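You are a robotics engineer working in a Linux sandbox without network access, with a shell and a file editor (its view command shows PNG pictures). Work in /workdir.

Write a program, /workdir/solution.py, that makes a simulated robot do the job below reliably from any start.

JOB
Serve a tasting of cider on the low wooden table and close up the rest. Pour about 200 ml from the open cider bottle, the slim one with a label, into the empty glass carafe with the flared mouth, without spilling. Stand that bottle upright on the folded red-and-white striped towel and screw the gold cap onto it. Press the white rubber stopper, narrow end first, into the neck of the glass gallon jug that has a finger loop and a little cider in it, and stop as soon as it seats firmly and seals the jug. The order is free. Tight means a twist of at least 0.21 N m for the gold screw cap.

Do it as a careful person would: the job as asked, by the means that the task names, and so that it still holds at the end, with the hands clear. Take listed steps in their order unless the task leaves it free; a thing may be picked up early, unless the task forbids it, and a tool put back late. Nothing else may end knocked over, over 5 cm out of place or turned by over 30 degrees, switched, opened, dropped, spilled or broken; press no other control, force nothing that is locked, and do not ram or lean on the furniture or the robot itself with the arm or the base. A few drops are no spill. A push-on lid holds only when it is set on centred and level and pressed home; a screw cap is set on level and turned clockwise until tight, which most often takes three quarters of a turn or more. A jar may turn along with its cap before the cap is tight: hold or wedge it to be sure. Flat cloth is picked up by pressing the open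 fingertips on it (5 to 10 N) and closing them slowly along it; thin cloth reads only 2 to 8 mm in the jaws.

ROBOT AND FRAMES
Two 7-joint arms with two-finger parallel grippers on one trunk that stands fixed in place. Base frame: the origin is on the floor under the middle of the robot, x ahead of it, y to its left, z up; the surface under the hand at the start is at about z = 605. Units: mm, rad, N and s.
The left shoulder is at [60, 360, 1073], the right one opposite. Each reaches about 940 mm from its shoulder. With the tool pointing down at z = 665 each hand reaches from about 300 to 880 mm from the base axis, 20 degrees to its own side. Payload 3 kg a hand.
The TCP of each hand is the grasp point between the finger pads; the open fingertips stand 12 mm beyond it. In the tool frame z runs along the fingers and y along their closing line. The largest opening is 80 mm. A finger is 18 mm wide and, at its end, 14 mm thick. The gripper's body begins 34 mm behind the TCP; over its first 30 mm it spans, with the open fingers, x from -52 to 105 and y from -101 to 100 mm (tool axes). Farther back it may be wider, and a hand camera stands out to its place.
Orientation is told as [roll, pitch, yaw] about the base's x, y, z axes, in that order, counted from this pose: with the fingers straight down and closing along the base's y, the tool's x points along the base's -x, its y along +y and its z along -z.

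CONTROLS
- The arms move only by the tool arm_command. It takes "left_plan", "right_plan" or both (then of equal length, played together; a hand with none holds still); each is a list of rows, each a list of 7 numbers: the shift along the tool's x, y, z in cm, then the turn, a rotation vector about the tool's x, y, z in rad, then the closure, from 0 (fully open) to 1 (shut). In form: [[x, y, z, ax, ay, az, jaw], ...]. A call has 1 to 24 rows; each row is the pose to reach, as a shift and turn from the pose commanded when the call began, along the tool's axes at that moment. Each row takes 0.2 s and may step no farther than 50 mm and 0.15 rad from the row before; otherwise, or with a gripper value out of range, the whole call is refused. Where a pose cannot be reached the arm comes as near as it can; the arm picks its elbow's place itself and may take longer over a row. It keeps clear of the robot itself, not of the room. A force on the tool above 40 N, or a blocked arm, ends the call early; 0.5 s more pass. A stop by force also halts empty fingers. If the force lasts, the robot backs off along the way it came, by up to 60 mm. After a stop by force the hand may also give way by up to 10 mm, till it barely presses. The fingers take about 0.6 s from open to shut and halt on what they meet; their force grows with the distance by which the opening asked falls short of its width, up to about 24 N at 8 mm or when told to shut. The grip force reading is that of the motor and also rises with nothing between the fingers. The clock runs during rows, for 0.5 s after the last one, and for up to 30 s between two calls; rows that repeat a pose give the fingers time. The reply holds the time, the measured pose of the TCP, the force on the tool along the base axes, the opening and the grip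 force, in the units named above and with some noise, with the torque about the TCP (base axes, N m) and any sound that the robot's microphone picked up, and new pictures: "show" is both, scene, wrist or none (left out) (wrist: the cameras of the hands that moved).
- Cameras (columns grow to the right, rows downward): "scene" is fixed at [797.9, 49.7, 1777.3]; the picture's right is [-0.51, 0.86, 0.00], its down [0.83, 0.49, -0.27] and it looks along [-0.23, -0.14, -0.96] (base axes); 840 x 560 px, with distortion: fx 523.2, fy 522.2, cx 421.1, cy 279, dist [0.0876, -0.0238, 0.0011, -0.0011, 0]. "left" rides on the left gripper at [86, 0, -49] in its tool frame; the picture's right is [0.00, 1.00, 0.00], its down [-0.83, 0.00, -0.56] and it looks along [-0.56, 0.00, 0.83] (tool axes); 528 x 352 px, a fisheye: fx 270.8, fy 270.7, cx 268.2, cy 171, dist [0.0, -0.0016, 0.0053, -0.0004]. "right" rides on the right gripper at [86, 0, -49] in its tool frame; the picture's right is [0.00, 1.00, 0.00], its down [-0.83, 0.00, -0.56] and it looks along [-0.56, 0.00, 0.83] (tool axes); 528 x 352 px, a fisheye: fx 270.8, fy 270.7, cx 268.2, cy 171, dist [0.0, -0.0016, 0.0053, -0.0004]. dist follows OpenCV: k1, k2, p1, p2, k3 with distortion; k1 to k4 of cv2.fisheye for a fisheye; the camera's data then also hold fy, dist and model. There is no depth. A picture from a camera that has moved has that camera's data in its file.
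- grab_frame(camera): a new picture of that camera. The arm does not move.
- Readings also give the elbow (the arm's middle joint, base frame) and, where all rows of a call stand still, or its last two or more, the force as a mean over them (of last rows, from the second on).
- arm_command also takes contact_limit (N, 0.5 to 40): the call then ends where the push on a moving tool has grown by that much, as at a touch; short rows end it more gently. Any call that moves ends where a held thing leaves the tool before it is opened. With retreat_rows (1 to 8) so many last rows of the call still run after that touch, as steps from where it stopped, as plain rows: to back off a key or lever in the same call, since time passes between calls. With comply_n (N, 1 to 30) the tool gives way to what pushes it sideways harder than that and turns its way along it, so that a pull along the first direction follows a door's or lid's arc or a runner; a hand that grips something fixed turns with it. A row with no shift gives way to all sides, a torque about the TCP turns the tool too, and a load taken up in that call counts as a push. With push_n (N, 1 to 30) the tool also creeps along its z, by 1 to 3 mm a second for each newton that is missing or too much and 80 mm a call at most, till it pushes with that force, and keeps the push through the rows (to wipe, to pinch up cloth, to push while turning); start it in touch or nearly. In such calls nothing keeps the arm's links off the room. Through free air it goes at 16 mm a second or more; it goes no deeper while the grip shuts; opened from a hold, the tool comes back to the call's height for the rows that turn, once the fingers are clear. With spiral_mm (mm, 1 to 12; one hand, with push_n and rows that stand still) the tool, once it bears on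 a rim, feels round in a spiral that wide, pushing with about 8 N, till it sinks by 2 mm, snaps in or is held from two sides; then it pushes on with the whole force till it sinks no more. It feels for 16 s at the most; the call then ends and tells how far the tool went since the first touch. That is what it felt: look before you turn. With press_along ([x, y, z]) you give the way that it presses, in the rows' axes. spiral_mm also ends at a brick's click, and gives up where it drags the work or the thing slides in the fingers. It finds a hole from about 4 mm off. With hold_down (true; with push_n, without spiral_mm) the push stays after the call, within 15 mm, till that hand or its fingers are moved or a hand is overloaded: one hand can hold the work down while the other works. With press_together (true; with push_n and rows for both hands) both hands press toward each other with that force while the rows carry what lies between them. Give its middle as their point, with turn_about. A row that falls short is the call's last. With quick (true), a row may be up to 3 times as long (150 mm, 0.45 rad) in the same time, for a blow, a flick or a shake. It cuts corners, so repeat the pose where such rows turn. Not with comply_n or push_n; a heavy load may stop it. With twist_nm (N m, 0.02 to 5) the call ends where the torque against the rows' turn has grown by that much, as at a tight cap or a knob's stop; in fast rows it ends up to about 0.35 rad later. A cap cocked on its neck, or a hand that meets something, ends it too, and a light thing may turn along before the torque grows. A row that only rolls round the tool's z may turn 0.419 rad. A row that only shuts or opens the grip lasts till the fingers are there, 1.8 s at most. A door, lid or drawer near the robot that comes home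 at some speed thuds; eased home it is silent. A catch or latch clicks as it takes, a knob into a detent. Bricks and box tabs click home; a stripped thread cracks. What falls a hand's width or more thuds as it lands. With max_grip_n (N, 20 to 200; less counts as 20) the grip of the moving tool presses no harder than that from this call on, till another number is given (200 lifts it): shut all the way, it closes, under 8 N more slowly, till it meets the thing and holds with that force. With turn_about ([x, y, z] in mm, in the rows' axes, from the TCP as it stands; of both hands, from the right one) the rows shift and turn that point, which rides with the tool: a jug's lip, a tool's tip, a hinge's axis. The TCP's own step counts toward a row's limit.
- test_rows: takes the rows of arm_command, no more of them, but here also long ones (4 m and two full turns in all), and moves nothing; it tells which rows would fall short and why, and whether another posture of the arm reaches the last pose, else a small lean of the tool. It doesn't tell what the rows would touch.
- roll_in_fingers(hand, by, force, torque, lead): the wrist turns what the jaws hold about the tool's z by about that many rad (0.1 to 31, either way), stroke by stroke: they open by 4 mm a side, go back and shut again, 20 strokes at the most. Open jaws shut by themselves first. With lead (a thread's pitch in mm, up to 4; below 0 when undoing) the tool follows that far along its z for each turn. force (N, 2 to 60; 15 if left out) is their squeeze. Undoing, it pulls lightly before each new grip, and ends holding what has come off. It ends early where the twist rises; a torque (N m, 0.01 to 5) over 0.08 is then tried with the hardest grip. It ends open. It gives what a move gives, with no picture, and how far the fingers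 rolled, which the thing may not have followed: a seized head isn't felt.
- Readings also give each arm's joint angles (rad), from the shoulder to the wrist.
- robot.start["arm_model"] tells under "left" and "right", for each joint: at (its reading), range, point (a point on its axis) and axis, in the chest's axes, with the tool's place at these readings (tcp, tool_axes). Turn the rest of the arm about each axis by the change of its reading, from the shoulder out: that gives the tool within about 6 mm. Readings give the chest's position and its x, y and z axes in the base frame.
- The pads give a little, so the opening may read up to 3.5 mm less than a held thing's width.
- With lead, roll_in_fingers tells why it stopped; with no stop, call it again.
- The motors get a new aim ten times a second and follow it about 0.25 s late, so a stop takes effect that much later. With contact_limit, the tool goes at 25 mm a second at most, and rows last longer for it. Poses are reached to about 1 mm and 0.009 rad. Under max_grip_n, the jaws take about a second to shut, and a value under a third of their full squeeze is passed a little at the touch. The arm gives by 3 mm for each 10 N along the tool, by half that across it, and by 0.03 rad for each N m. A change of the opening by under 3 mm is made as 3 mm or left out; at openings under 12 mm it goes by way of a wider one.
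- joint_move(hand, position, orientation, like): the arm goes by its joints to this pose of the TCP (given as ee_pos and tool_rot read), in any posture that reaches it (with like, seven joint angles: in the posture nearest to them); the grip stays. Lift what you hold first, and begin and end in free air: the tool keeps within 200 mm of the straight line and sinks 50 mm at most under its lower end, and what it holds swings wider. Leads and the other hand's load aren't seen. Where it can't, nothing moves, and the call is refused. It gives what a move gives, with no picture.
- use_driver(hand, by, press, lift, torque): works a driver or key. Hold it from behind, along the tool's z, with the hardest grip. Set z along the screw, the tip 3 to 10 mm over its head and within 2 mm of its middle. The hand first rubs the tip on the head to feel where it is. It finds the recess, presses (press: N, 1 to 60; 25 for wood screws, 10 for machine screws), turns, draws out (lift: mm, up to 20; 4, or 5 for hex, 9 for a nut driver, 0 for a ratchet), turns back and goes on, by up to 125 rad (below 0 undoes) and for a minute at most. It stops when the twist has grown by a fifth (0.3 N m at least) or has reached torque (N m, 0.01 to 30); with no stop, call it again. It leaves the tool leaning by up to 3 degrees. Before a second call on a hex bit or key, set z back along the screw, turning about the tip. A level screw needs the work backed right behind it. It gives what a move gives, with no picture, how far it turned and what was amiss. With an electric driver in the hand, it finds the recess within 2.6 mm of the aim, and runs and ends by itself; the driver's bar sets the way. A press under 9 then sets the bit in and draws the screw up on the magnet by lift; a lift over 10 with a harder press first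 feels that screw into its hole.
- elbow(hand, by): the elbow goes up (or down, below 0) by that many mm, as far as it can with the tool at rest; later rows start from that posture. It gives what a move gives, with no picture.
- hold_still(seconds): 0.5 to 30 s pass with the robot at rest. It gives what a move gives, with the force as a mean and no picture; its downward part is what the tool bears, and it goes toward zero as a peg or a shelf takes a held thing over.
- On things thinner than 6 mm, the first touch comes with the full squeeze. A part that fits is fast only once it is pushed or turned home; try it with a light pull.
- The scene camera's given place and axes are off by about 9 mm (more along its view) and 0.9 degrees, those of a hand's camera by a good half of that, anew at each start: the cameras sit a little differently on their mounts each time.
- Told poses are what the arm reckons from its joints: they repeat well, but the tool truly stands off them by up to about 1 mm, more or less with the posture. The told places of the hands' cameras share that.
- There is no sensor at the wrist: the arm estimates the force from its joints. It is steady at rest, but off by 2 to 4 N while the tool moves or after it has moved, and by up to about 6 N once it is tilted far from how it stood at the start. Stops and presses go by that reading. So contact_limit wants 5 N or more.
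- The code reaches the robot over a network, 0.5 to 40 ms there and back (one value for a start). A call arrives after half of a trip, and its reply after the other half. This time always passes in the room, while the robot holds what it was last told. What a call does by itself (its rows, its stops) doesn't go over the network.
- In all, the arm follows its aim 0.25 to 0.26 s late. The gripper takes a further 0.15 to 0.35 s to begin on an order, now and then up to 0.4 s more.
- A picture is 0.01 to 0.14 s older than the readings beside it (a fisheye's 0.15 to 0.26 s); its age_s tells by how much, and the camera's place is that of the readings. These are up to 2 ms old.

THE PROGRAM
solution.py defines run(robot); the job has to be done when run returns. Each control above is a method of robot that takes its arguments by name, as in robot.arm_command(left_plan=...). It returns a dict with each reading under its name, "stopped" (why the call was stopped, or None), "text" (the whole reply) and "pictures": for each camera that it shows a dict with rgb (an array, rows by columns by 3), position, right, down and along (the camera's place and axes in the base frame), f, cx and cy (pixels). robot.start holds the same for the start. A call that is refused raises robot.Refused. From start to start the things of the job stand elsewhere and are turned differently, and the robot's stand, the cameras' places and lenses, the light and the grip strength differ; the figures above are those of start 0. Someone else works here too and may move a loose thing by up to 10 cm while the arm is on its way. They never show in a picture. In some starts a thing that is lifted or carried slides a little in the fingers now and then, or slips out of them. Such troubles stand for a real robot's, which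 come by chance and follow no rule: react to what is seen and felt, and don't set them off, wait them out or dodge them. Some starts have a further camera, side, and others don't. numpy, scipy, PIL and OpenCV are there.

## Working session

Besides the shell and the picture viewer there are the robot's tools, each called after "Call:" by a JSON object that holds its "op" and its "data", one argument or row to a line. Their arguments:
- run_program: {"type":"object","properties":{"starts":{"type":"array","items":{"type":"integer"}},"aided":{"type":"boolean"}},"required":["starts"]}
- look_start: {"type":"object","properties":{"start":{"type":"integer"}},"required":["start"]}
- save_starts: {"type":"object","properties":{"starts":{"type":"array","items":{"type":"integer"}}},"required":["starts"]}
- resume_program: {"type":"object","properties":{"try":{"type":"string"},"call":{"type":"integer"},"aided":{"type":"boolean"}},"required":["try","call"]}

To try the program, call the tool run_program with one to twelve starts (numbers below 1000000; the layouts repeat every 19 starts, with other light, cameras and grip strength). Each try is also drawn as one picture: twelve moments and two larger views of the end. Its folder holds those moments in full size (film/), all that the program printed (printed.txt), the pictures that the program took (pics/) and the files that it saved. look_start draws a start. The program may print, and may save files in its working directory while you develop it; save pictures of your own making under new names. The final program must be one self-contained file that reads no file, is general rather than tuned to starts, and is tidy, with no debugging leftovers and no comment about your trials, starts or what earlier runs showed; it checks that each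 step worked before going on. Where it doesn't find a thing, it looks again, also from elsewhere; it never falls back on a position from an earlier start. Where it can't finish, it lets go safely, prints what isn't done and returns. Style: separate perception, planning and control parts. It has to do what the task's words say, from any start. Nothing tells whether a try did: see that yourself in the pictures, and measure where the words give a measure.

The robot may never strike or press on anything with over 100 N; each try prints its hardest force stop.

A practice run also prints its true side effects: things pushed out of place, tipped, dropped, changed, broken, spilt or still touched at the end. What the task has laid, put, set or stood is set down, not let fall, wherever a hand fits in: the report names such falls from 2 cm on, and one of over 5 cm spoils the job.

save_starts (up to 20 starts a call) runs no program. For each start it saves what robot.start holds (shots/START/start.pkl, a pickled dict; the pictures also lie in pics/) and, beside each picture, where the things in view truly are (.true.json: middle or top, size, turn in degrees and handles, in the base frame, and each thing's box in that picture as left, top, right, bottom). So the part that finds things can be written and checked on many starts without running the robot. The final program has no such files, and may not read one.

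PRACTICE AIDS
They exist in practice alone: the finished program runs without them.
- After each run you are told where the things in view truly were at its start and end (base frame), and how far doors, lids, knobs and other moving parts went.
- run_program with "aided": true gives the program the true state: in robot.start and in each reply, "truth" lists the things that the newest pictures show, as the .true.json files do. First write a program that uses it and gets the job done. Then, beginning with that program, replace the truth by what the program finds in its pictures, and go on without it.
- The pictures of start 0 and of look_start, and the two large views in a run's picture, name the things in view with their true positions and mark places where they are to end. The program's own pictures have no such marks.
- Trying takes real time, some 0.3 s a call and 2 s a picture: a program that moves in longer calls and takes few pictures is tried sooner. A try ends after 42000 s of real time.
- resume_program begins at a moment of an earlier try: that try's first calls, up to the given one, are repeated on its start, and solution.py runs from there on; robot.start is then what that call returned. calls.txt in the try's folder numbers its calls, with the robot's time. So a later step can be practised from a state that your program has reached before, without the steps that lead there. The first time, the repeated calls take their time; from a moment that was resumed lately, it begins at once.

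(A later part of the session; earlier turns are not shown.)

```bash
cd /workdir && cat src/f_control.py src/g_cell.py
```

```text
# ----------------------------------------------------------------------------------------------
# Control
# ----------------------------------------------------------------------------------------------

FULL_OPENING = 80.0
FINGER_WIDTH = 18.0
FINGERTIPS = 12.0         # beyond the TCP


class Rig:
    """The robot's controls in terms of poses in the base frame."""

    def __init__(self, robot):
        self.robot = robot
        self.readings = robot.start
        self.arms = {hand: Arm(robot.start, hand) for hand in HANDS}
        self.closure = {hand: 0.0 for hand in HANDS}
        self.sounds = ""

    def call(self, control, **arguments):
        """Run a control, keep its readings and return why it was cut short, if it was."""
        try:
            self.readings = getattr(self.robot, control)(**arguments)
        except self.robot.Refused as refusal:
            raise Trouble(f"the robot refused a move ({refusal})") from refusal
        self.sounds += str(self.readings.get("heard") or "")
        return self.readings["stopped"]

    def pose(self, hand):
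        attitude = Rotation.from_euler("xyz", self.readings[hand + "_tool_rot"]).as_matrix()
        return np.array(self.readings[hand + "_ee_pos"]), attitude @ TOOL_DOWN

    def posture(self, hand):
        return np.array(self.readings[hand + "_joint angles"])

    def opening(self, hand):
        return self.readings[hand + "_grip_width"]

    def force(self, hand):
        return np.array(self.readings[hand + "_wrist_force"])

    def rest(self, seconds=0.5):
        self.call("hold_still", seconds=seconds)

    def picture(self, camera):
        return self.robot.grab_frame(camera=camera)["pictures"][camera]

    def rows(self, hand, steps, **options):
        """Play steps (shift in mm, turn in rad; tool axes). Returns why they were cut short, if they were."""
        plan = [[*map(float, np.asarray(step[:3]) / 10), *map(float, step[3:]), self.closure[hand]] for step in steps]
        return self.call("arm_command", **{hand + "_plan": plan}, **options)

    def grip(self, hand, opening):
        self.closure[hand] = float(1 - opening / FULL_OPENING)
        self.rows(hand, np.zeros((3, 6)))
        return self.opening(hand)

    def glide(self, hand, route, speed=150.0, spin=0.55, **options):
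        """Go through the poses in straight lines, easing in and out. Returns why it stopped, if it did."""
        poses = [self.pose(hand), *route]
        legs = [(b[0] - a[0], turn_vector(a[1].T @ b[1])) for a, b in zip(poses, poses[1:])]
        ends = np.cumsum([1e-3 + max(np.linalg.norm(shift) / speed, np.linalg.norm(swing) / spin) for shift, swing in legs])
        count = int(np.ceil(ends[-1] / 0.2)) + (2 if ends[-1] > 0.4 else 0)
        pace = np.minimum(np.minimum(np.arange(1, count + 1), np.arange(count, 0, -1)), 3.0)
        aims = []
        for progress in np.interp(np.cumsum(pace) / pace.sum() * ends[-1], np.r_[0, ends], np.arange(len(poses))):
            leg = min(int(progress), len(legs) - 1)
            aims.append((poses[leg][0] + legs[leg][0] * (progress - leg), poses[leg][1] @ turn(legs[leg][1] * (progress - leg))))
        place, axes = poses[0]
        for batch in np.array_split(np.arange(count), int(np.ceil(count / 20))):
            steps = [np.r_[axes.T @ (aims[i][0] - place), turn_vector(axes.T @ aims[i][1])] for i in batch]
            if self.rows(hand, steps, **options):
                return self.readings["stopped"]
            place, axes = aims[batch[-1]]
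        return None

    def miss(self, hand, place, axes):
        here, tool = self.pose(hand)
        return np.linalg.norm(place - here), np.linalg.norm(turn_vector(tool.T @ axes))

    def go(self, hand, route, within=1.5, **options):
        """Glide along the route and correct the last pose till it is within so many mm."""
        if self.glide(hand, route, **options):
            raise Trouble(f"the {hand} hand met something on its way")
        for _ in range(3):
            shift, swing = self.miss(hand, *route[-1])
            if shift > 25 or swing > 0.15:
                raise Trouble(f"the {hand} hand fell short of a pose")
            if max(shift, swing * 150) < within:
                break
            self.glide(hand, route[-1:])

    def lower(self, hand, lowest):
        """Go down till what the hand holds stands firm. A jolt can feign one touch, so it takes two that agree."""
        touches = [np.inf]
        for _ in range(4):
            place, axes = self.pose(hand)
            if not self.glide(hand, [(at_height(place, lowest), axes)], speed=12, contact_limit=6):
                return False
            touches.append(self.pose(hand)[0][2])
            if touches[-2] - touches[-1] < 6:
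                break
        return True

    def swing(self, hand, postures):
        """Go through the postures by the joints, in hops short enough to keep to the planned way."""
        arm = self.arms[hand]
        for goal in postures:
            here = self.posture(hand)
            hops = int(np.ceil(np.abs(goal - here).max() / 0.8))
            for share in np.arange(1, hops + 1) / hops:
                q = here + (goal - here) * share
                place, axes = (part[0] for part in arm.forward(q)[:2])
                with warnings.catch_warnings():
                    warnings.filterwarnings("ignore", "Gimbal lock")
                    attitude = Rotation.from_matrix(axes @ TOOL_DOWN).as_euler("xyz")
                if self.call("joint_move", hand=hand, position=place.tolist(), orientation=attitude.tolist(), like=q.tolist()):
                    raise Trouble(f"the {hand} arm met something on its way")


# ----------------------------------------------------------------------------------------------
# The workcell: what is known of the table, kept up to date by looking, and safe moves on it
# ----------------------------------------------------------------------------------------------

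# Views of the left camera as (eye, target, picture's down); the right camera's are their mirror image.
SURVEY = np.array([((560, 400, 1150), (620, 130, 605), (0.3, -1, 0)),
                   ((600, 170, 1130), (600, 40, 605), (-0.2, -1, 0)),
                   ((400, 230, 1200), (660, 60, 605), (1, -0.3, 0)),
                   ((470, 20, 1160), (660, 0, 605), (1, 0, 0)),
                   ((420, -40, 1130), (600, 120, 605), (0.5, 1, 0))])
SECOND_SURVEY = np.array([((640, 420, 1200), (700, 200, 605), (0, -1, 0)),
                          ((680, 200, 1220), (720, 100, 605), (0, -1, 0)),
                          ((380, 330, 1130), (560, 200, 605), (1, -0.6, 0))])
OVERVIEW = np.array([(540, 430, 1170), (620, 40, 605), (0.2, -1, 0)])
ASIDE = np.array([400.0, 480.0, 1150.0])
SEARCH_ORDER = ("carboy", "jug", "carafe", "bottle", "towel", "stopper", "cap")
EMPTY_FINGERS = 10.0
LEAST_SLIDE = 3.0         # that a camera can tell


def mirrored(points, hand):
    return points * [1, SIDE[hand], 1]


class Workcell:
    def __init__(self, robot):
        self.rig = Rig(robot)
        self.cameras = {hand: () for hand in HANDS}
        self.places = {}          # of the things that stand on the table
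        self.gripped = {}         # hand: name of what it grips
        self.slides = {}          # hand: how far that thing has slid in the fingers
        self.lean = None          # at which the right hand has to set down a closure that it holds awkwardly
        self.doubted = set()      # things that have to be looked for again
        self.steady = set()       # things that were doubted in this step and had not moved
        self.missed = []          # a name for each search that found nothing
        self.worktop = None       # outline of the table top

    def carries(self, hand):
        return hand in self.gripped and self.gripped[hand] not in self.places

    def free_hands(self):
        return [hand for hand in HANDS if hand not in self.gripped]

    def hold(self, hand):
        return GRIPS[self.gripped[hand]].stance(self.slides[hand])

    def held(self, hand):
        """The stance of the gripped thing in the base frame."""
        (place, axes), hold = self.rig.pose(hand), self.hold(hand)
        return Stance(place + axes @ hold.foot, axes @ hold.axis)

    def load(self, hand):
        return self.hold(hand).balls(SHAPES[self.gripped[hand]]) if self.carries(hand) else NO_BALLS

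    def body(self, hand):
        return self.rig.arms[hand].body(self.rig.posture(hand), self.load(hand))

    def doubt(self, name, reason):
        """Mark a thing to be looked for again, and return the trouble to raise."""
        self.doubted.add(name)
        return Trouble(reason)

    def place(self, name):
        if name in self.places:
            return self.places[name]
        if self.missed.count(name) > 1:
            raise Hopeless(f"the {name} is nowhere to be seen on the table")
        raise self.doubt(name, f"the {name} was not found")

    def foot(self, name):
        return at_height(self.place(name), floor_under(self.place(name), self.places))

    def free_spots(self, near, ignoring, elbowroom=0.0):
        """Places on the table that are well clear of the things: near ones, with that much room if possible."""
        spots = area_grid(TABLE_AREA, 45.0).reshape(-1, 2)
        others = {name: xy for name, xy in self.places.items() if name != ignoring}
        inland = np.array([cv2.pointPolygonTest(self.worktop, tuple(spot), True) for spot in spots])
        spots = spots[(inland > 65) & apart_from(spots, others, 70)]
        if not len(spots):
            raise NoWay("there is no free place on the table")
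        glass = glass_balls(others)
        room = (np.linalg.norm(spots[:, None] - glass[:, :2], axis=-1) - glass[:, 3]).min(1, initial=elbowroom)
        return spots[np.argsort(np.linalg.norm(spots - near[:2], axis=1) - 4 * room)[:14]]

    # Moving

    def planner(self, hand, lifting=None, other_balls=None):
        """A planner for the hand as it is, or as it will be once it has lifted the thing named."""
        obstacles = [("unseen" if name in self.doubted and name in GLASSWARE[:3] else name, xy)
                     for name, xy in self.places.items() if name != lifting]
        load = self.load(hand)
        if lifting and not self.carries(hand):
            load = GRIPS[lifting].stance().balls(SHAPES[lifting])
        other_balls = self.body(OTHER[hand]) if other_balls is None else other_balls
        return Planner(self.rig.arms[hand], self.rig.posture(hand), obstacles, other_balls, load)

    def enter(self, planner, hand, choices, cost=None):
        """Swing the arm into the first posture of the best choice that it can get to, and return its option."""
        choices = planner.ranked(choices, cost)
        for index in range(min(len(choices), 12)):
            path = planner.joint_path(choices.first[index])
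            if path is not None:
                self.rig.swing(hand, path)
                return choices.option[index]
        raise NoWay(f"the {hand} arm has no free way to its work")

    def rise(self, hand):
        """Take the hand straight up from among the glassware, as far as the arm can."""
        pose = self.rig.pose(hand)
        planner = Planner(self.rig.arms[hand], self.rig.posture(hand), [], self.body(OTHER[hand]))
        for height in np.arange(CLEAR_Z - pose[0][2], 15, -50):
            if len(planner.following(planner.staying(), [raised(pose, height)])):
                self.rig.go(hand, [raised(pose, height)], within=10)
                return

    def stand_by(self, hand):
        """Take the hand out of the way, to where its camera overlooks the table."""
        place, axes = looking(*mirrored(OVERVIEW, hand))
        if self.rig.miss(hand, place, axes)[0] > 20:
            self.rise(hand)
            planner = self.planner(hand)
            self.enter(planner, hand, planner.entering(place, axes[None], 24))

    # Looking

    def view(self, hand):
        rig = self.rig
        links = rig.arms[hand].body(rig.posture(hand))[len(TOOL_BALLS):]
        in_hand = np.vstack([finger_balls(rig.opening(hand)), self.load(hand)])
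        balls = np.vstack([self.body(OTHER[hand]), links, placed(in_hand, *rig.pose(hand))])
        return View(rig.picture(hand), *self.cameras[hand], balls=balls)

    def settled_view(self, hand):
        self.rig.rest()
        return self.view(hand)

    def sweep(self, hand, viewpoints):
        """Views from high above the table, with the other hand aside."""
        views = []
        for viewpoint in viewpoints:
            self.rig.go(hand, [looking(*mirrored(viewpoint, hand))], within=10, speed=200)
            views.append(self.settled_view(hand))
        self.rig.go(hand, [(mirrored(ASIDE, hand), TOOL_DOWN)], within=10, speed=200)
        return views

    def survey(self):
        """Calibrate both cameras and find everything, looking from further places if need be."""
        self.rig.go("right", [(mirrored(ASIDE, "right"), TOOL_DOWN)], within=10, speed=200)
        views = []
        for viewpoints in (SURVEY, SECOND_SURVEY):
            for hand in HANDS:
                swept = self.sweep(hand, viewpoints)
                self.cameras[hand] = self.cameras[hand] or calibrate(swept)
                views += [View(view.picture, *self.cameras[hand], view.balls) for view in swept]
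            self.places = {}
            for name in SEARCH_ORDER:
                sighting = find(views, name, TABLE_AREA, self.places)
                if sighting.score > FOUND:
                    self.places[name] = sighting.xy
            if all(name in self.places for name in SEARCH_ORDER[1:]):
                break
        if len(self.places) < 4:
            raise Trouble("too little was recognised on the table")
        self.worktop = find_worktop(views, self.places)

    def review(self, *hands):
        """Check by these cameras that nothing has been moved, and return their views."""
        self.rig.rest()
        views = [self.view(hand) for hand in hands]
        for name in set(self.places) - self.steady - set(self.gripped.values()):
            if seems_moved(views, name, self.places):
                self.doubted.add(name)
        if self.doubted:
            raise Trouble(f"the {' and the '.join(sorted(self.doubted))} did not stay in place")
        return views

    def confirm(self, views, name, reach=8.0):
        """Check that a thing is still there, and return the best sighting of it within reach."""
        sighting = find(views, name, area_around(self.place(name), reach), self.places)
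        gone = sighting.score < GONE or np.linalg.norm(sighting.xy - self.places[name]) > 18
        if gone and sighting.shown > 0.6 and name not in self.steady:
            raise self.doubt(name, f"the {name} is not where it was")
        return sighting

    def look_at(self, name, xy, earlier=()):
        """Bring the right camera to a clear view from above of a thing at xy."""
        self.rise("right")
        height = min(ENVELOPES[name][-1][1], 250)
        points = np.vstack([at_height(grid_around(xy, 60, 60), TABLE_Z + z) for z in (10, height)])
        others = {other: place for other, place in self.places.items() if other != name}
        blockers, planner = np.vstack([self.body("left"), glass_balls(others)]), self.planner("right")
        choices, cost, _ = plan_lookout(planner, points.mean(0), points, blockers, (0.9, 0.7, 1.1), (460, 560), earlier)
        self.enter(planner, "right", choices, cost)

    def locate(self, name):
        """Look for a thing from several sides: first near where it was, then all over the table."""
        last = self.places.get(name, np.reshape(TABLE_MIDDLE, (2, 2)).mean(1))
        known = {other: xy for other, xy in self.places.items() if other not in self.doubted}
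        views, aim = [], last
        for area in [area_around(last, FARTHEST_MOVE)] * 2 * (name in self.places) + [TABLE_AREA] * 3:
            self.look_at(name, aim, [view.eye for view in views])
            views.append(self.settled_view("right"))
            sighting = find(views, name, area, known)
            if sighting.score > FOUND and sighting.shown > (1.5 if name in GLASSWARE else 0.8):
                if np.linalg.norm(sighting.xy - last) < 12:
                    self.steady.add(name)
                self.places[name] = sighting.xy
                self.doubted.remove(name)
                return
            aim = sighting.xy if sighting.score > FOUND else last
        self.doubted.remove(name)
        self.missed.append(name)
        if name in CLOSURES:
            self.places.pop(name, None)
        raise Trouble(f"the {name} was not found")

    def regroup(self):
        """Take stock after any trouble: see what the hands still hold and look for what is in doubt."""
        for hand in list(self.gripped):
            self.check_hold(hand)
        for name in [name for name in SEARCH_ORDER if name in self.doubted]:
            if "left" not in self.gripped:
                self.stand_by("left")
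            self.locate(name)

    # Holding

    def take_hold(self, hand, name, leeway=3.5):
        """Shut the fingers on a thing. Returns whether their opening shows that they have it."""
        if abs(self.rig.grip(hand, 0.0) - GRIPS[name].width) > leeway:
            self.rig.grip(hand, FULL_OPENING)
            return False
        self.gripped[hand], self.slides[hand] = name, 0.0
        return True

    def let_go(self, hand):
        self.rig.grip(hand, FULL_OPENING)
        del self.gripped[hand]

    def lift(self, hand):
        """Raise the gripped thing till its foot is at carrying height. Returns whether nothing upset that."""
        self.places.pop(self.gripped[hand], None)
        missing = TABLE_Z + LIFT - self.held(hand).foot[2]
        upset = missing > 5 and self.rig.glide(hand, [raised(self.rig.pose(hand), missing)], speed=70)
        self.check_hold(hand)
        return not upset

    def check_hold(self, hand):
        """The stance of the held thing in the fingers, corrected if their opening or camera shows a slide."""
        name, opening = self.gripped[hand], self.rig.opening(hand)
        if opening < EMPTY_FINGERS:
            self.places[name] = self.rig.pose(hand)[0][:2]
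            self.let_go(hand)
            raise self.doubt(name, f"the {name} slipped out of the fingers")
        if name != "bottle":
            seen = slide_of_closure(self.view(hand), name)
            if abs(seen - self.slides[hand]) > LEAST_SLIDE:
                self.slides[hand] = seen
        elif opening < GRIPS[name].width - 3.5:
            shape = SHAPES[name]
            self.slides[hand] = np.interp(-opening / 2, -shape.radii, shape.heights) + FINGER_WIDTH / 2 - GRASP_HEIGHT
        return self.hold(hand)

    def bottle_slide(self, view):
        """How much farther than is known the carried bottle has slid, by a view of the right camera."""
        stance = self.held("left")
        view = View(view.picture, view.mount, view.wood, view.balls[len(self.load("left")):])
        return (slide_by_outline if stance.axis[2] > 0.9 else slide_by_cider)(view, stance)
```

```bash
cd /workdir && cat src/h_job.py src/i_pour.py
```

```text
# ----------------------------------------------------------------------------------------------
# Handling: the right hand works the closures from above, the left hand the bottle from the side
# ----------------------------------------------------------------------------------------------

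CARRY = dict(speed=110.0, spin=0.45)
SEATED_DEPTHS = (5.0, 17.0)       # of a closure's foot under the rim
REGRIP_SLIDES = {"stopper": 5.0, "cap": 5.0, "bottle": 18.0}
CLINGING_LOAD = 6.0               # N; less than the bottle weighs
HANDY_SPOTS = {"left": np.array([540.0, 90.0]), "right": np.array([480.0, -120.0])}      # to set things down at


def clear_left_hand(cell):
    if "left" in cell.gripped:
        leave_bottle(cell)
    cell.stand_by("left")


def inspect_closure(cell, name):
    """Come down over the cap or the stopper and see how it rests. Returns that, and the hand's yaw and lean."""
    cell.rise("right")
    planner, (yaws, leans) = cell.planner("right"), combinations(YAWS, LEANS)
    axes = from_above(yaws, leans)

    def over(height):
        return cell.foot(name) + (GRIPS[name].foot[2] + height) * UP

    option = cell.enter(planner, "right", plan_descent(planner, name, (over(0), axes)), 200.0 * (leans != 0))
    cell.review(*cell.free_hands())
    for height in (200, 70):
        cell.rig.go("right", [(over(height), axes[option])], within=4)
        view, = cell.review("right")
        cell.confirm([view], name)
        attitude = closure_attitude(view, name, cell.foot(name))
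        cell.places[name] = attitude.middle[:2]
    return attitude, yaws[option], leans[option]


def grip_closure(cell, name, grasp, leeway):
    cell.rig.go("right", [raised(grasp, 35)], within=0.8)
    if cell.rig.glide("right", [grasp], speed=25, contact_limit=7) or not cell.take_hold("right", name, leeway):
        raise cell.doubt(name, f"the fingers missed the {name}")


def grip_awkward_closure(cell, name, attitude):
    """Grip it with a leaning hand, so as to set it down with more room around it, and upright if it is not."""
    cell.rise("right")
    clear_left_hand(cell)
    planner = cell.planner("right")
    grasps, leans, prices = moving_grasps(attitude)
    option = cell.enter(planner, "right", plan_descent(planner, name, grasps), prices)
    cell.lean = leans[option]
    grip_closure(cell, name, pick([grasps], option)[0], 18.0)


def put_closure_down(cell):
    """Set the held closure down where the hand has the most ways to do so and to take it up again."""
    rig, name = cell.rig, cell.gripped["right"]
    cell.rise("right")
    planner, axes, plans = cell.planner("right"), from_above(YAWS, cell.lean or 0.0), []
    for spot in at_height(cell.free_spots(HANDY_SPOTS["right"], name, 140.0)[::2], TABLE_Z + LOWEST_GRASP):
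        down, up = (plan_descent(planner, name, (spot, each)) for each in (axes, from_above(YAWS)))
        plans.append((len(set(down.option)) * len(set(up.option)), down, spot))
    _, choices, spot = max(plans, key=lambda plan: plan[0])
    option = cell.enter(planner, "right", choices, RANDOM.uniform(0, 30, len(YAWS)))
    rig.go("right", [(at_height(spot, TABLE_Z + LIFT), axes[option])], within=4)
    rig.lower("right", TABLE_Z + 8)
    cell.let_go("right")
    cell.places[name] = spot[:2]
    rig.go("right", [raised(rig.pose("right"), LIFT)], within=10, speed=60)


def take_closure(cell, name):
    """Get the cap or the stopper into the hand, upright and well gripped."""
    for _ in range(6):
        if "right" in cell.gripped:
            if cell.lean is None and cell.slides["right"] < REGRIP_SLIDES[name]:
                return
            put_closure_down(cell)
        attitude, yaw, lean = inspect_closure(cell, name)
        if attitude.tilt or lean:
            grip_awkward_closure(cell, name, attitude)
        else:
            cell.lean = None
            grip_closure(cell, name, holding_pose(name, cell.foot(name), yaw), 3.5)
        cell.lift("right")
    raise NoWay(f"the {name} could not be gripped well")


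def find_rim(cell, name, vessel, looks):
    """Bring the held closure over the vessel and look at its mouth. Returns the rim's middle and the hand's yaw."""
    foot = cell.foot(vessel)
    cell.rise("right")
    planner = cell.planner("right")
    choices, above = plan_closing(planner, name, vessel, foot, cell.check_hold("right"), looks)
    option, views = cell.enter(planner, "right", choices), []
    for pose in pick(above, option):
        cell.rig.go("right", [pose], within=4, spin=0.7)
        views += cell.review("right")
    mouth = crossed_bearings(views, MOUTHS[vessel], foot[:2], foot[2])
    if mouth.score < FOUND:
        raise cell.doubt(vessel, f"the mouth of the {vessel} was not found")
    return at_height(mouth.xy, foot[2] + SHAPES[vessel].height), YAWS[option]


def set_on_mouth(cell, name, vessel, looks):
    """Lower the held closure till it rests in or on the vessel's mouth. Returns the rim's height."""
    rig = cell.rig
    rim, yaw = find_rim(cell, name, vessel, looks)
    hold, (least, most) = cell.check_hold("right"), SEATED_DEPTHS

    def depth():
        cell.check_hold("right")
        return rim[2] - cell.held("right").foot[2]

    rig.go("right", [holding_pose(name, rim + 10 * UP, yaw, hold)], within=0.6, speed=25, contact_limit=7)
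    touched = rig.glide("right", [holding_pose(name, rim - (most + 3) * UP, yaw, hold)], speed=7, contact_limit=6)
    if touched and depth() < least:
        rig.rows("right", np.zeros((5, 6)), push_n=8, spiral_mm=5)
    reached = depth()
    if not touched or reached > most:
        raise cell.doubt(vessel, f"the {name} went past the mouth of the {vessel}")
    if reached < least:
        raise NoWay(f"the {name} did not find the mouth of the {vessel}")
    return rim[2]


def take_bottle(cell, sequel):
    """Grip the bottle, unless the hand has it already, in a way for which sequel can plan what follows."""
    rig = cell.rig
    if "left" in cell.gripped:
        return
    cell.stand_by("right")
    cell.rise("left")
    planner, carrier = cell.planner("left"), cell.planner("left", lifting="bottle")
    grasps = plan_bottle_grasp(planner, cell.foot("bottle"))
    for first in range(0, min(len(grasps), 48), 8):
        choices = sequel(carrier, grasps.take(slice(first, first + 8)), GRIPS["bottle"].stance())[0]
        if len(choices):
            break
    else:
        raise NoWay("there is no way to take the bottle")
    cell.enter(planner, "left", choices)
    yaw = yaw_of(rig.pose("left")[1])

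    def grasp():
        return holding_pose("bottle", cell.foot("bottle"), yaw)

    for height in (HOVER, 70, 0):
        rig.go("left", [raised(backed_off(grasp()), height)], within=3, speed=100)
        sighting = cell.confirm(cell.review(*HANDS), "bottle")
        if sighting.score > FOUND:
            cell.places["bottle"] = sighting.xy
    rig.go("left", [backed_off(grasp())], within=0.8)
    if rig.glide("left", [grasp()], speed=25, contact_limit=7) or not cell.take_hold("left", "bottle"):
        rig.glide("left", [backed_off(grasp())], speed=60)
        raise cell.doubt("bottle", "the fingers missed the bottle")


def lower_bottle(cell):
    """Lower the carried bottle till it stands, however far it has slid."""
    floor = floor_under(cell.held("left").foot, cell.places)
    if not cell.rig.lower("left", floor + GRASP_HEIGHT - 25):
        raise Trouble("the bottle found nothing to stand on")
    cell.check_hold("left")
    foot = cell.held("left").foot
    cell.slides["left"] += foot[2] - floor
    cell.places["bottle"] = foot[:2]


def regrip_bottle(cell):
    """Let the standing bottle settle on its foot, and grip it again at the usual height."""
    rig = cell.rig
    cell.let_go("left")
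    place, axes = rig.pose("left")
    usual = at_height(place, cell.foot("bottle")[2] + GRASP_HEIGHT)
    if abs(usual[2] - place[2]) > 4:
        rig.go("left", [(usual, axes)], speed=25)
    if not cell.take_hold("left", "bottle"):
        raise cell.doubt("bottle", "the fingers lost the bottle")


def lift_off(cell):
    """Take the gripped bottle off the table. If it slips on the way up, stand it again and grip it anew."""
    for tries in range(4):
        if cell.lift("left") and (tries > 1 or cell.bottle_slide(cell.view("right")) < REGRIP_SLIDES["bottle"]):
            return
        lower_bottle(cell)
        regrip_bottle(cell)
    raise Trouble("the bottle keeps slipping in the fingers")


def ready_to_carry(cell):
    """Have the gripped bottle at carrying height and the other hand out of its way. Returns a planner for it."""
    cell.stand_by("right")
    if cell.carries("left"):
        cell.lift("left")
    else:
        lift_off(cell)
    cell.review("right")
    return cell.planner("left")


def carry_bottle(cell, route):
    cell.rig.go("left", route, within=10, **CARRY)
    cell.check_hold("left")


def leave_bottle(cell):
    """Let go of the standing bottle and draw the hand back, once it is sure that the bottle does not come along."""
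    rig = cell.rig
    grasp = place, axes = rig.pose("left")
    eased = place - 16 * axes[:, 2] - 9 * UP, axes
    cell.let_go("left")
    for _ in range(3):
        rig.glide("left", [eased], speed=15)
        unloaded = rig.force("left")[2]
        rig.glide("left", [raised(eased, 19)], speed=40)
        if unloaded - rig.force("left")[2] < CLINGING_LOAD:
            break
        rig.glide("left", [grasp], speed=15)
        rig.grip("left", 0.0)
        rig.grip("left", FULL_OPENING)
    rig.go("left", [backed_off(grasp)], within=10, speed=60)
    cell.rise("left")


def put_bottle_down(cell):
    planner = ready_to_carry(cell)
    spots = at_height(cell.free_spots(cell.held("left").foot, "bottle"), TABLE_Z)
    choices, route, _ = plan_standing(planner, planner.staying(), spots, cell.hold("left"), leaving=True)
    if not len(choices):
        raise NoWay("there is no place to put the bottle down")
    carry_bottle(cell, pick(route, choices.option[0]))
    lower_bottle(cell)


def empty_hands(cell):
    """Set down whatever the hands hold, and let go of it."""
    if "right" in cell.gripped:
        put_closure_down(cell)
    if cell.carries("left"):
        put_bottle_down(cell)
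    if "left" in cell.gripped:
        leave_bottle(cell)


# ----------------------------------------------------------------------------------------------
# Pouring
# ----------------------------------------------------------------------------------------------

SERVING, LEAST_SERVING, MOST_SERVING = 200.0, 184.0, 230.0
DRY_TILT = np.radians(68)         # nothing flows up to here
FIRST_TILT = np.radians(73)
AFTERFLOW = 1.1                   # s that cider keeps coming after the picture that ends the pour
FARTHEST_SLIDE = 35.0             # of the bottle in the fingers, for pouring


def trend(times, volumes):
    """The present volume and flow, from the last few noisy measurements."""
    if len(times) < 3:
        return np.mean(volumes), 0.0
    flow, volume = np.polyfit(np.subtract(times, times[-1]), volumes, 1)
    return volume, max(flow, 0.0)


def next_tilt_step(volume, flow):
    """Tilt briskly till cider shows, then make up for what flows out and ease off toward the end."""
    if volume < 12:
        return np.radians(0.9)
    wanted = np.clip((SERVING - volume) / 4.5, 7.0, 16.0)
    return np.radians(np.clip(flow / 56 + 0.02 * (wanted - flow), -0.5, 0.6))


class Pour:
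    """The left hand tilts the bottle while the right camera watches the carafe fill."""

    def __init__(self, cell):
        self.cell, self.rig = cell, cell.rig
        self.volume, self.empty_walls = 0.0, None
        self.tilt, self.flowing_tilt = 0.0, FIRST_TILT
        self.carafe = self.yaw = self.way = None

    def plan(self, planner, choices, hold):
        return plan_pour(planner, choices, self.carafe, hold)

    def tilt_to(self, tilt, spin=0.3):
        route = tilting_route(self.carafe, self.yaw, self.way, self.tilt, tilt, self.cell.hold("left"))
        stopped = self.rig.glide("left", route, speed=90, spin=spin)
        self.tilt = np.arccos(np.clip(-self.rig.pose("left")[1][2, 0], -1, 1)) if stopped else tilt
        if stopped:
            raise Trouble("the tilting bottle met something")

    def take_up_positions(self):
        """Choose how to tilt, post the right camera beside the carafe and return the bottle's route to it."""
        cell = self.cell
        planner, hold = ready_to_carry(cell), cell.hold("left")
        choices, route, yaws, ways = self.plan(planner, planner.staying(), hold)
        plans = []
        for rank, option in enumerate(choices.option[:4]):
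            tilting = tilting_route(self.carafe, yaws[option], ways[option], 0.0, LAST_TILT, hold)
            postures = planner.trace(pick(route, option) + tilting)
            watcher = cell.planner("right", other_balls=planner.arm.body(postures, planner.load))
            lookouts, cost, poses = plan_watch(watcher, self.carafe, yaws[option], planner.arm.body(postures[-3:]))
            if len(lookouts):
                price = cost[lookouts.option].min() - choices.merit()[rank]
                plans.append((price, option, watcher, lookouts, cost, poses))
        if not plans:
            raise NoWay("there is no way to tilt the bottle over the carafe and watch it")
        _, option, watcher, lookouts, cost, poses = min(plans, key=lambda plan: plan[0])
        self.yaw, self.way = yaws[option], ways[option]
        self.rig.go("right", pick([poses], cell.enter(watcher, "right", lookouts, cost)), within=10)
        return pick(route, option)

    def check_aim(self):
        """Check that the carafe is in place and how the bottle sits in the fingers. Returns the view."""
        cell = self.cell
        view, = cell.review("right")
        cell.confirm([view], "carafe")
        cell.check_hold("left")
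        slide = cell.bottle_slide(view) if self.tilt else 0.0
        if abs(slide) > LEAST_SLIDE:
            cell.slides["left"] += slide
        if cell.slides["left"] > FARTHEST_SLIDE:
            raise NoWay("the bottle has slid far in the fingers")
        return view

    def measure(self):
        view = self.cell.view("right")
        if "carafe" not in self.cell.steady and seems_moved([view], "carafe", self.cell.places):
            raise self.cell.doubt("carafe", "the carafe did not stay in place")
        return cider_in_carafe(carafe_walls(view, self.carafe), self.empty_walls)

    def fill(self):
        """Tilt on in small steps, holding the flow gentle, and tilt back just in time."""
        times, volumes, tilt = [], [], self.flowing_tilt
        while tilt < LAST_TILT:
            self.tilt_to(tilt)
            times.append(self.rig.readings["clock"])
            volumes.append(self.measure())
            self.volume, flow = trend(times[-7:], volumes[-7:])
            self.flowing_tilt = max(FIRST_TILT, tilt - np.radians(1.5))
            if self.volume + AFTERFLOW * flow + 3 >= SERVING:
                break
            tilt += next_tilt_step(self.volume, flow)
        self.tilt_to(DRY_TILT, spin=0.4)
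        self.rig.rest()
        self.volume = self.measure()
        if tilt >= LAST_TILT and self.volume < LEAST_SERVING:
            raise Hopeless(f"the bottle gave only about {self.volume:.0f} ml")

    def serve(self, cell):
        self.carafe = cell.place("carafe")
        take_bottle(cell, self.plan)
        route = self.take_up_positions()
        self.check_aim()
        carry_bottle(cell, route)
        try:
            for tilt in (TILT_OVER_MOUTH, DRY_TILT):
                self.check_aim()
                self.tilt_to(tilt)
            walls = carafe_walls(self.check_aim(), self.carafe)
            if self.empty_walls is None:
                self.empty_walls = walls
            self.volume = cider_in_carafe(walls, self.empty_walls)
            for _ in range(3):
                if self.volume < LEAST_SERVING:
                    self.fill()
        finally:
            if self.tilt and "left" in cell.gripped:
                self.tilt_to(0.0, spin=0.4)
        if not LEAST_SERVING <= self.volume <= MOST_SERVING:
            raise Hopeless(f"the carafe holds about {self.volume:.0f} ml")
        print(f"The carafe holds about {self.volume:.0f} ml.")
```

```bash
cd /workdir && cat src/j_steps.py; cat dev/hook.py dev/dry.py
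```

```text
# ----------------------------------------------------------------------------------------------
# The steps of the job
# ----------------------------------------------------------------------------------------------

ATTEMPTS = 8
STOPPER_PROUD = 22.0      # of its top over the rim, when it lies loosely in the neck
FIRMEST_PRESS = 34.0
TIGHTENING = ((7.5, 0.3), (2.5, 0.27), (2.5, 0.24))       # (turn, twist) to try; each is over the 0.21 N m asked
LEAST_TURN = 2.0          # a cap that jams before this sits askew


def press_stopper(cell, rim):
    """Press on the stopper with the shut fingertips, a millimetre at a time, till it snaps into its seat."""
    rig = cell.rig
    place, axes = rig.pose("right")
    top = at_height(place, rim + STOPPER_PROUD + FINGERTIPS), from_above(yaw_of(axes))
    rig.go("right", [raised(top, 15)])
    rig.grip("right", 0.0)
    felt = rig.glide("right", [raised(top, -10)], speed=7, contact_limit=5)
    for _ in range(40):
        if not felt or "snap" in rig.sounds or rig.force("right")[2] > FIRMEST_PRESS:
            break
        rig.rows("right", [[0, 0, 1, 0, 0, 0]])
    rig.go("right", [raised(top, 15)], within=10)
    rig.grip("right", FULL_OPENING)
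    if not felt:
        raise cell.doubt("stopper", "the stopper was not felt in the neck")


def stopper_jug(cell):
    rig = cell.rig
    cell.stand_by("left")
    take_closure(cell, "stopper")
    rig.sounds = ""
    rim = set_on_mouth(cell, "stopper", "jug", 3)
    middle = cell.held("right").foot
    cell.let_go("right")
    rig.go("right", [holding_pose("stopper", at_height(middle, rim + 15), yaw_of(rig.pose("right")[1]))])
    for _ in range(2):
        if "snap" not in rig.sounds:
            press_stopper(cell, rim)
    if "snap" not in rig.sounds:
        raise Hopeless("the stopper was pressed firmly but not heard to seat")


def access_for_capping(cell, posture, foot):
    """How well the right hand gets at the mouth of the bottle and at the cap, with the left arm in that posture.

    0 if the mouth is out of reach, 1 if both are within reach, and else the more the farther off the cap lies.
    """
    planner = cell.planner("right", other_balls=cell.rig.arms["left"].body(posture))
    planner.places = [entry for entry in planner.places if entry[0] != "bottle"] + [("bottle", foot)]
    if not len(plan_closing(planner, "cap", "bottle", foot, None, 2)[0]):
        return 0.0
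    if "right" in cell.gripped or len(plan_descent(planner, "cap", holding_pose("cap", cell.foot("cap"), YAWS))):
        return 1.0
    return min(np.linalg.norm(cell.foot("cap") - foot) / 500, 0.9)


def stand_for_capping(cell):
    """Stand the bottle, still gripped, where it can be capped. Returns whether the cap can be fetched meanwhile."""
    spots = at_height(cell.free_spots(HANDY_SPOTS["left"], "bottle"), TABLE_Z)

    def plan(planner, choices, hold):
        return plan_standing(planner, choices.take(slice(0, 3)), spots, hold)

    take_bottle(cell, plan)
    if not cell.carries("left") and access_for_capping(cell, cell.rig.posture("left"), cell.foot("bottle")) == 1:
        return True
    planner = ready_to_carry(cell)
    choices, route, feet = plan(planner, planner.staying(), cell.hold("left"))
    choices, accesses = planner.ranked(choices, np.linalg.norm(feet[:, :2] - HANDY_SPOTS["left"], axis=1) / 10), []
    while len(accesses) < min(len(choices), 40) and 1 not in accesses:
        accesses.append(access_for_capping(cell, choices.last[len(accesses)], feet[choices.option[len(accesses)]]))
    if not any(accesses):
        raise NoWay("there is no place to cap the bottle")
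    carry_bottle(cell, pick(route, choices.option[np.argmax(accesses)]))
    lower_bottle(cell)
    regrip_bottle(cell)
    return 1 in accesses


def centre_on_cap(cell, rim):
    """Take a new, straight grip on the cap that rests on the mouth."""
    rig, middle = cell.rig, cell.held("right").foot
    rig.grip("right", GRIPS["cap"].width + 16)
    rig.go("right", [holding_pose("cap", at_height(middle, rim - 10), yaw_of(rig.pose("right")[1]))], within=0.6, speed=30)
    cell.slides["right"] = 0.0


def screw_tight(cell):
    """Turn the cap that rests on the mouth till it is tight; take it off again if it jams askew."""
    rig, turned = cell.rig, 0.0
    for angle, twist in TIGHTENING:
        stopped = rig.call("roll_in_fingers", hand="right", by=angle, force=20, torque=twist, lead=3)
        turned += rig.readings["fingers rolled"]
        if stopped:
            break
    if stopped and turned < LEAST_TURN:
        rig.call("roll_in_fingers", hand="right", by=-turned - 1.5, force=40, lead=-3)
        rig.grip("right", 0.0)
        raise Trouble("the cap jammed before it was home")
    cell.let_go("right")
    if "torque" not in (stopped or ""):
        raise Hopeless("the cap did not come tight")


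def cap_bottle(cell):
    if not stand_for_capping(cell):
        clear_left_hand(cell)
    take_closure(cell, "cap")
    if "left" not in cell.gripped:
        stand_for_capping(cell)
    rim = set_on_mouth(cell, "cap", "bottle", 2)
    if cell.slides["right"]:
        centre_on_cap(cell, rim)
    screw_tight(cell)


def stand_on_towel(cell):
    def plan(planner, choices, hold):
        return plan_standing(planner, choices, [cell.foot("towel")], hold, ("towel",), leaving=True)

    def on_towel():
        return "bottle" in cell.places and np.linalg.norm(cell.places["bottle"] - cell.place("towel")) < 25

    if not on_towel():
        take_bottle(cell, plan)
        planner = ready_to_carry(cell)
        choices, route, _ = plan(planner, planner.staying(), cell.hold("left"))
        if not len(choices):
            raise NoWay("there is no way to take the bottle to the towel")
        carry_bottle(cell, pick(route, choices.option[0]))
        cell.confirm(cell.review("right"), "towel", FARTHEST_MOVE)
        lower_bottle(cell)
    clear_left_hand(cell)
    views = cell.review(*HANDS)
    cell.confirm(views, "bottle")
    cell.confirm(views, "towel", FARTHEST_MOVE)


def withdraw(cell):
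    empty_hands(cell)
    for hand in HANDS[::-1]:
        cell.stand_by(hand)


def attempt(cell, step):
    """Run a step, starting it afresh after any trouble. Returns the last trouble if it never worked."""
    trouble = None
    cell.steady.clear()
    for _ in range(ATTEMPTS):
        try:
            cell.regroup()
            if isinstance(trouble, NoWay):
                empty_hands(cell)
            step(cell)
            return None
        except Hopeless as final:
            return final
        except Trouble as latest:
            trouble = latest
            print(f"Starting afresh: {trouble}.")
    return trouble


def run(robot):
    cell = Workcell(robot)
    trouble = attempt(cell, Workcell.survey)
    if trouble:
        print(f"Not done: the whole job, as {trouble}.")
        return
    agenda = [("sealing the jug", stopper_jug), ("serving the tasting", Pour(cell).serve),
              ("capping the bottle", cap_bottle), ("standing the bottle on the towel", stand_on_towel),
              ("taking the hands clear", withdraw)]
    while agenda:
        aim, step = agenda.pop(0)
        trouble = attempt(cell, step)
        if not trouble:
            continue
        attempt(cell, empty_hands)
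        if step is stopper_jug and len(agenda) > 1 and not isinstance(trouble, Hopeless):
            print("Sealing the jug is put off till the bottle is out of the way.")
            agenda.insert(-1, (aim, step))
        else:
            print(f"Not done: {aim}, as {trouble}.")


# ---- DEV HOOK ----
import pickle,time,sys,traceback
np.set_printoptions(precision=2,suppress=True,linewidth=220)
LOG=[]; TR={}; CTX={}
SHORT={'dry cider bottle':'bottle','folded tea towel':'towel','gallon jug with bung':'jug','gold screw cap':'cap','rubber bung':'stopper','receiving carboy':'carboy'}
def where(d=2):
    f=sys._getframe(d); out=[]
    while f and len(out)<5:
        n=f.f_code.co_name
        if n not in('call','rows','picture','<listcomp>','attempt','run','_run','<module>','w','wrapper') and f.f_globals is globals(): out.append(n)
        f=f.f_back
    return '<'.join(out)
def say(*a): print(f"[{CTX['rig'].readings['clock']:6.1f} #{CTX['n']}]",*a,flush=True)
def note_truth(rig,tr):
    for t in tr or []:
        n=SHORT.get(t['name'],t['name']); c=np.array(t['centre']); cell=CTX.get('cell')
        held=[h for h,g in cell.gripped.items() if g==n] if cell else []
        if held:
            p,R=rig.pose(held[0]); k=('in',n); rel=R.T@(c-p)
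            if k not in TR or np.linalg.norm(rel-TR[k])>2.2: say('TRUE hold',n,rel.round(1),'tilt',t['tilt'],'z',t['foot_top_z']); TR[k]=rel
            TR[n]=c
        else:
            TR.pop(('in',n),None)
            if n not in TR or np.linalg.norm(c-TR[n])>2.5: say('TRUE',n,TR.get(n),'->',c,'tilt',t['tilt'],t['foot_top_z'],'tcp',rig.pose('left')[0].round(),rig.pose('right')[0].round(),where(3)); TR[n]=c
_call=Rig.call
def call(self,control,**a):
    CTX['rig']=self; CTX['n']=CTX.get('n',0)+1
    r=_call(self,control,**a)
    if 'leave_bottle' in where(): say('leave',self.pose('left')[0],self.force('left'),self.opening('left'))
    if r or self.readings.get('heard'): say(control,where(),'STOP',(r or '')[:90],'HEARD',self.readings.get('heard'),self.pose('left')[0],self.pose('right')[0],{k:self.readings[k] for k in('fingers rolled','strokes') if k in self.readings})
    return r
Rig.call=call
def picture(self,camera):
    CTX['n']=CTX.get('n',0)+1
    rep=self.robot.grab_frame(camera=camera); cell=CTX['cell']
    LOG.append(('snap',dict(tag=where(),n=CTX['n'],cam=camera,pic=dict(rep['pictures'][camera]),truth=rep.get('truth'),state={k:v for k,v in self.readings.items() if k not in('pictures','truth','arm_model')},places=dict(cell.places),gripped=dict(cell.gripped),slides=dict(cell.slides),lean=cell.lean,cal=cell.cameras[camera] if camera in HANDS else None)))
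    note_truth(self,rep.get('truth'))
    return rep['pictures'][camera]
Rig.picture=picture
_init=Workcell.__init__
def init(self,robot): _init(self,robot); CTX['cell']=self; CTX['rig']=self.rig; CTX['n']=0
Workcell.__init__=init
def traced(owner,name,show=lambda r,a:''):
    f=owner[name] if isinstance(owner,dict) else getattr(owner,name)
    def w(*a,**k):
        t=time.process_time()
        try: r=f(*a,**k)
        except Trouble as e: say('!!',name,e); raise
        s=show(r,a)
        if s is not None: say(name,s,f'cpu {time.process_time()-t:.1f}')
        return r
    if isinstance(owner,dict): w.__name__=name; owner[name]=w
    else: setattr(owner,name,w)
G=globals()
traced(Workcell,'survey',lambda r,a:{k:v.round(1).tolist() for k,v in a[0].places.items()})
traced(Workcell,'locate',lambda r,a:(a[1],a[0].places[a[1]]))
traced(Workcell,'confirm',lambda r,a:(a[2],r.xy,round(r.score,2)))
traced(Pour,'serve')
traced(Workcell,'take_hold',lambda r,a:(a[2],r,a[0].rig.opening(a[1]),a[0].rig.readings[a[1]+'_grip_force'],a[0].rig.pose(a[1])[0]))
traced(G,'slide_of_closure',lambda r,a:(a[1],round(r,1)) if abs(r)>2 else None)
traced(Workcell,'bottle_slide',lambda r,a:r)
traced(G,'closure_attitude',lambda r,a:(a[1],r.middle,np.degrees([r.tilt,r.bearing]).round(),round(float(r.score),2)))
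traced(Rig,'lower',lambda r,a:(r,a[0].pose(a[1])[0]))
traced(G,'cider_in_carafe',lambda r,a:(round(r,1),np.degrees(np.arccos(-CTX['rig'].pose('left')[1][2,0])).round(1)))
traced(G,'crossed_bearings',lambda r,a:(r.xy,round(r.score,2)))
traced(G,'seems_moved',lambda r,a:a[1] if r else None)
for n in('take_closure','set_on_mouth','stopper_jug','take_bottle','lower_bottle','put_closure_down','leave_bottle','screw_tight','centre_on_cap','empty_hands','stand_for_capping','cap_bottle','stand_on_towel'): traced(G,n)
for n in('plan_pour','plan_standing'): traced(G,n,lambda r,a:(len(r[0]),r[0].room[:1],r[0].play[:1]))
traced(G,'plan_lookout',lambda r,a:(len(r[0]),r[1][r[0].option].min() if len(r[0]) else None))
_run=run
def run(robot):
    try: _run(robot)
    except Exception: traceback.print_exc(file=sys.stdout)
    finally:
        pickle.dump(LOG,open('log.pkl','wb')); say('END peak MB',__import__('resource').getrusage(0).ru_maxrss//1024)
DRY_TILT=np.radians(64)
def fill(self):
    for a in (62,64,62,64):
        self.rig.rest(3); self.tilt_to(np.radians(a))
    self.measure(); self.cell.view('left'); self.volume=200.
Pour.fill=fill
_ch=Workcell.check_hold
def check_hold(self,hand,*a):
    if hand=='left': self.view('left')
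    return _ch(self,hand,*a)
Workcell.check_hold=check_hold
_th=Workcell.take_hold
def take_hold(self,hand,name,*a):
    r=_th(self,hand,name,*a)
    if hand=='left': self.view('left')
    return r
Workcell.take_hold=take_hold
```

```bash
cd /workdir && cat dev/z2.py | head -40; cat dev/mk2.sh; timeout 400 python3 dev/z2.py 27 r 2>&1 | tail -30
```

```text
from mock import *
import mock
seed,mode=int(sys.argv[1]),sys.argv[2]
r=W[0]=Robot(seed,mode)
_e=Workcell.enter
def e(self,planner,hand,choices,cost=None):
    f=sys._getframe(1).f_code.co_name
    print(round(r.t),f,hand,len(choices),len(set(choices.option)),'room here',planner.room(planner.posture[None]).round(),'tcp',self.rig.pose(hand)[0].round(),{k:v.round().tolist() for k,v in self.places.items() if k in('stopper','cap')})
    return _e(self,planner,hand,choices,cost)
Workcell.enter=e
print({k:v.round().tolist() for k,v in r.P.items()})
run(r)
#!/bin/bash
# dev/mk2.sh first last mode
export OMP_NUM_THREADS=1 OPENBLAS_NUM_THREADS=1; m=$((($1+$2)/2))
timeout 570 python3 dev/mock.py $1 $m $3 > /tmp/m0.txt 2>&1 &
timeout 570 python3 dev/mock.py $m $2 $3 > /tmp/m1.txt 2>&1; wait
cat /tmp/m0.txt /tmp/m1.txt | cut -c1-${4:-500}
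52 inspect_closure right 391 100 room here [266.] tcp [ 400. -480. 1150.] {'stopper': [479.0, -131.0], 'cap': [500.0, 28.0]}
71 find_rim right 92 18 room here [138.] tcp [ 479. -131. 1000.] {'cap': [500.0, 28.0]}
104 stand_by right 22 1 room here [56.] tcp [ 681. -235. 1000.] {'cap': [500.0, 28.0]}
Starting afresh: there is no way to take the bottle.
Starting afresh: there is no way to take the bottle.
Starting afresh: there is no way to take the bottle.
Starting afresh: there is no way to take the bottle.
Starting afresh: there is no way to take the bottle.
Starting afresh: there is no way to take the bottle.
Starting afresh: there is no way to take the bottle.
Starting afresh: there is no way to take the bottle.
Not done: serving the tasting, as there is no way to take the bottle.
Starting afresh: there is no way to take the bottle.
Starting afresh: there is no way to take the bottle.
Starting afresh: there is no way to take the bottle.
Starting afresh: there is no way to take the bottle.
Starting afresh: there is no way to take the bottle.
Starting afresh: there is no way to take the bottle.
Starting afresh: there is no way to take the bottle.
Starting afresh: there is no way to take the bottle.
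Not done: capping the bottle, as there is no way to take the bottle.
Starting afresh: there is no way to take the bottle.
Starting afresh: there is no way to take the bottle.
Starting afresh: there is no way to take the bottle.
Starting afresh: there is no way to take the bottle.
Starting afresh: there is no way to take the bottle.
Starting afresh: there is no way to take the bottle.
Starting afresh: there is no way to take the bottle.
Starting afresh: there is no way to take the bottle.
Not done: standing the bottle on the towel, as there is no way to take the bottle.
```

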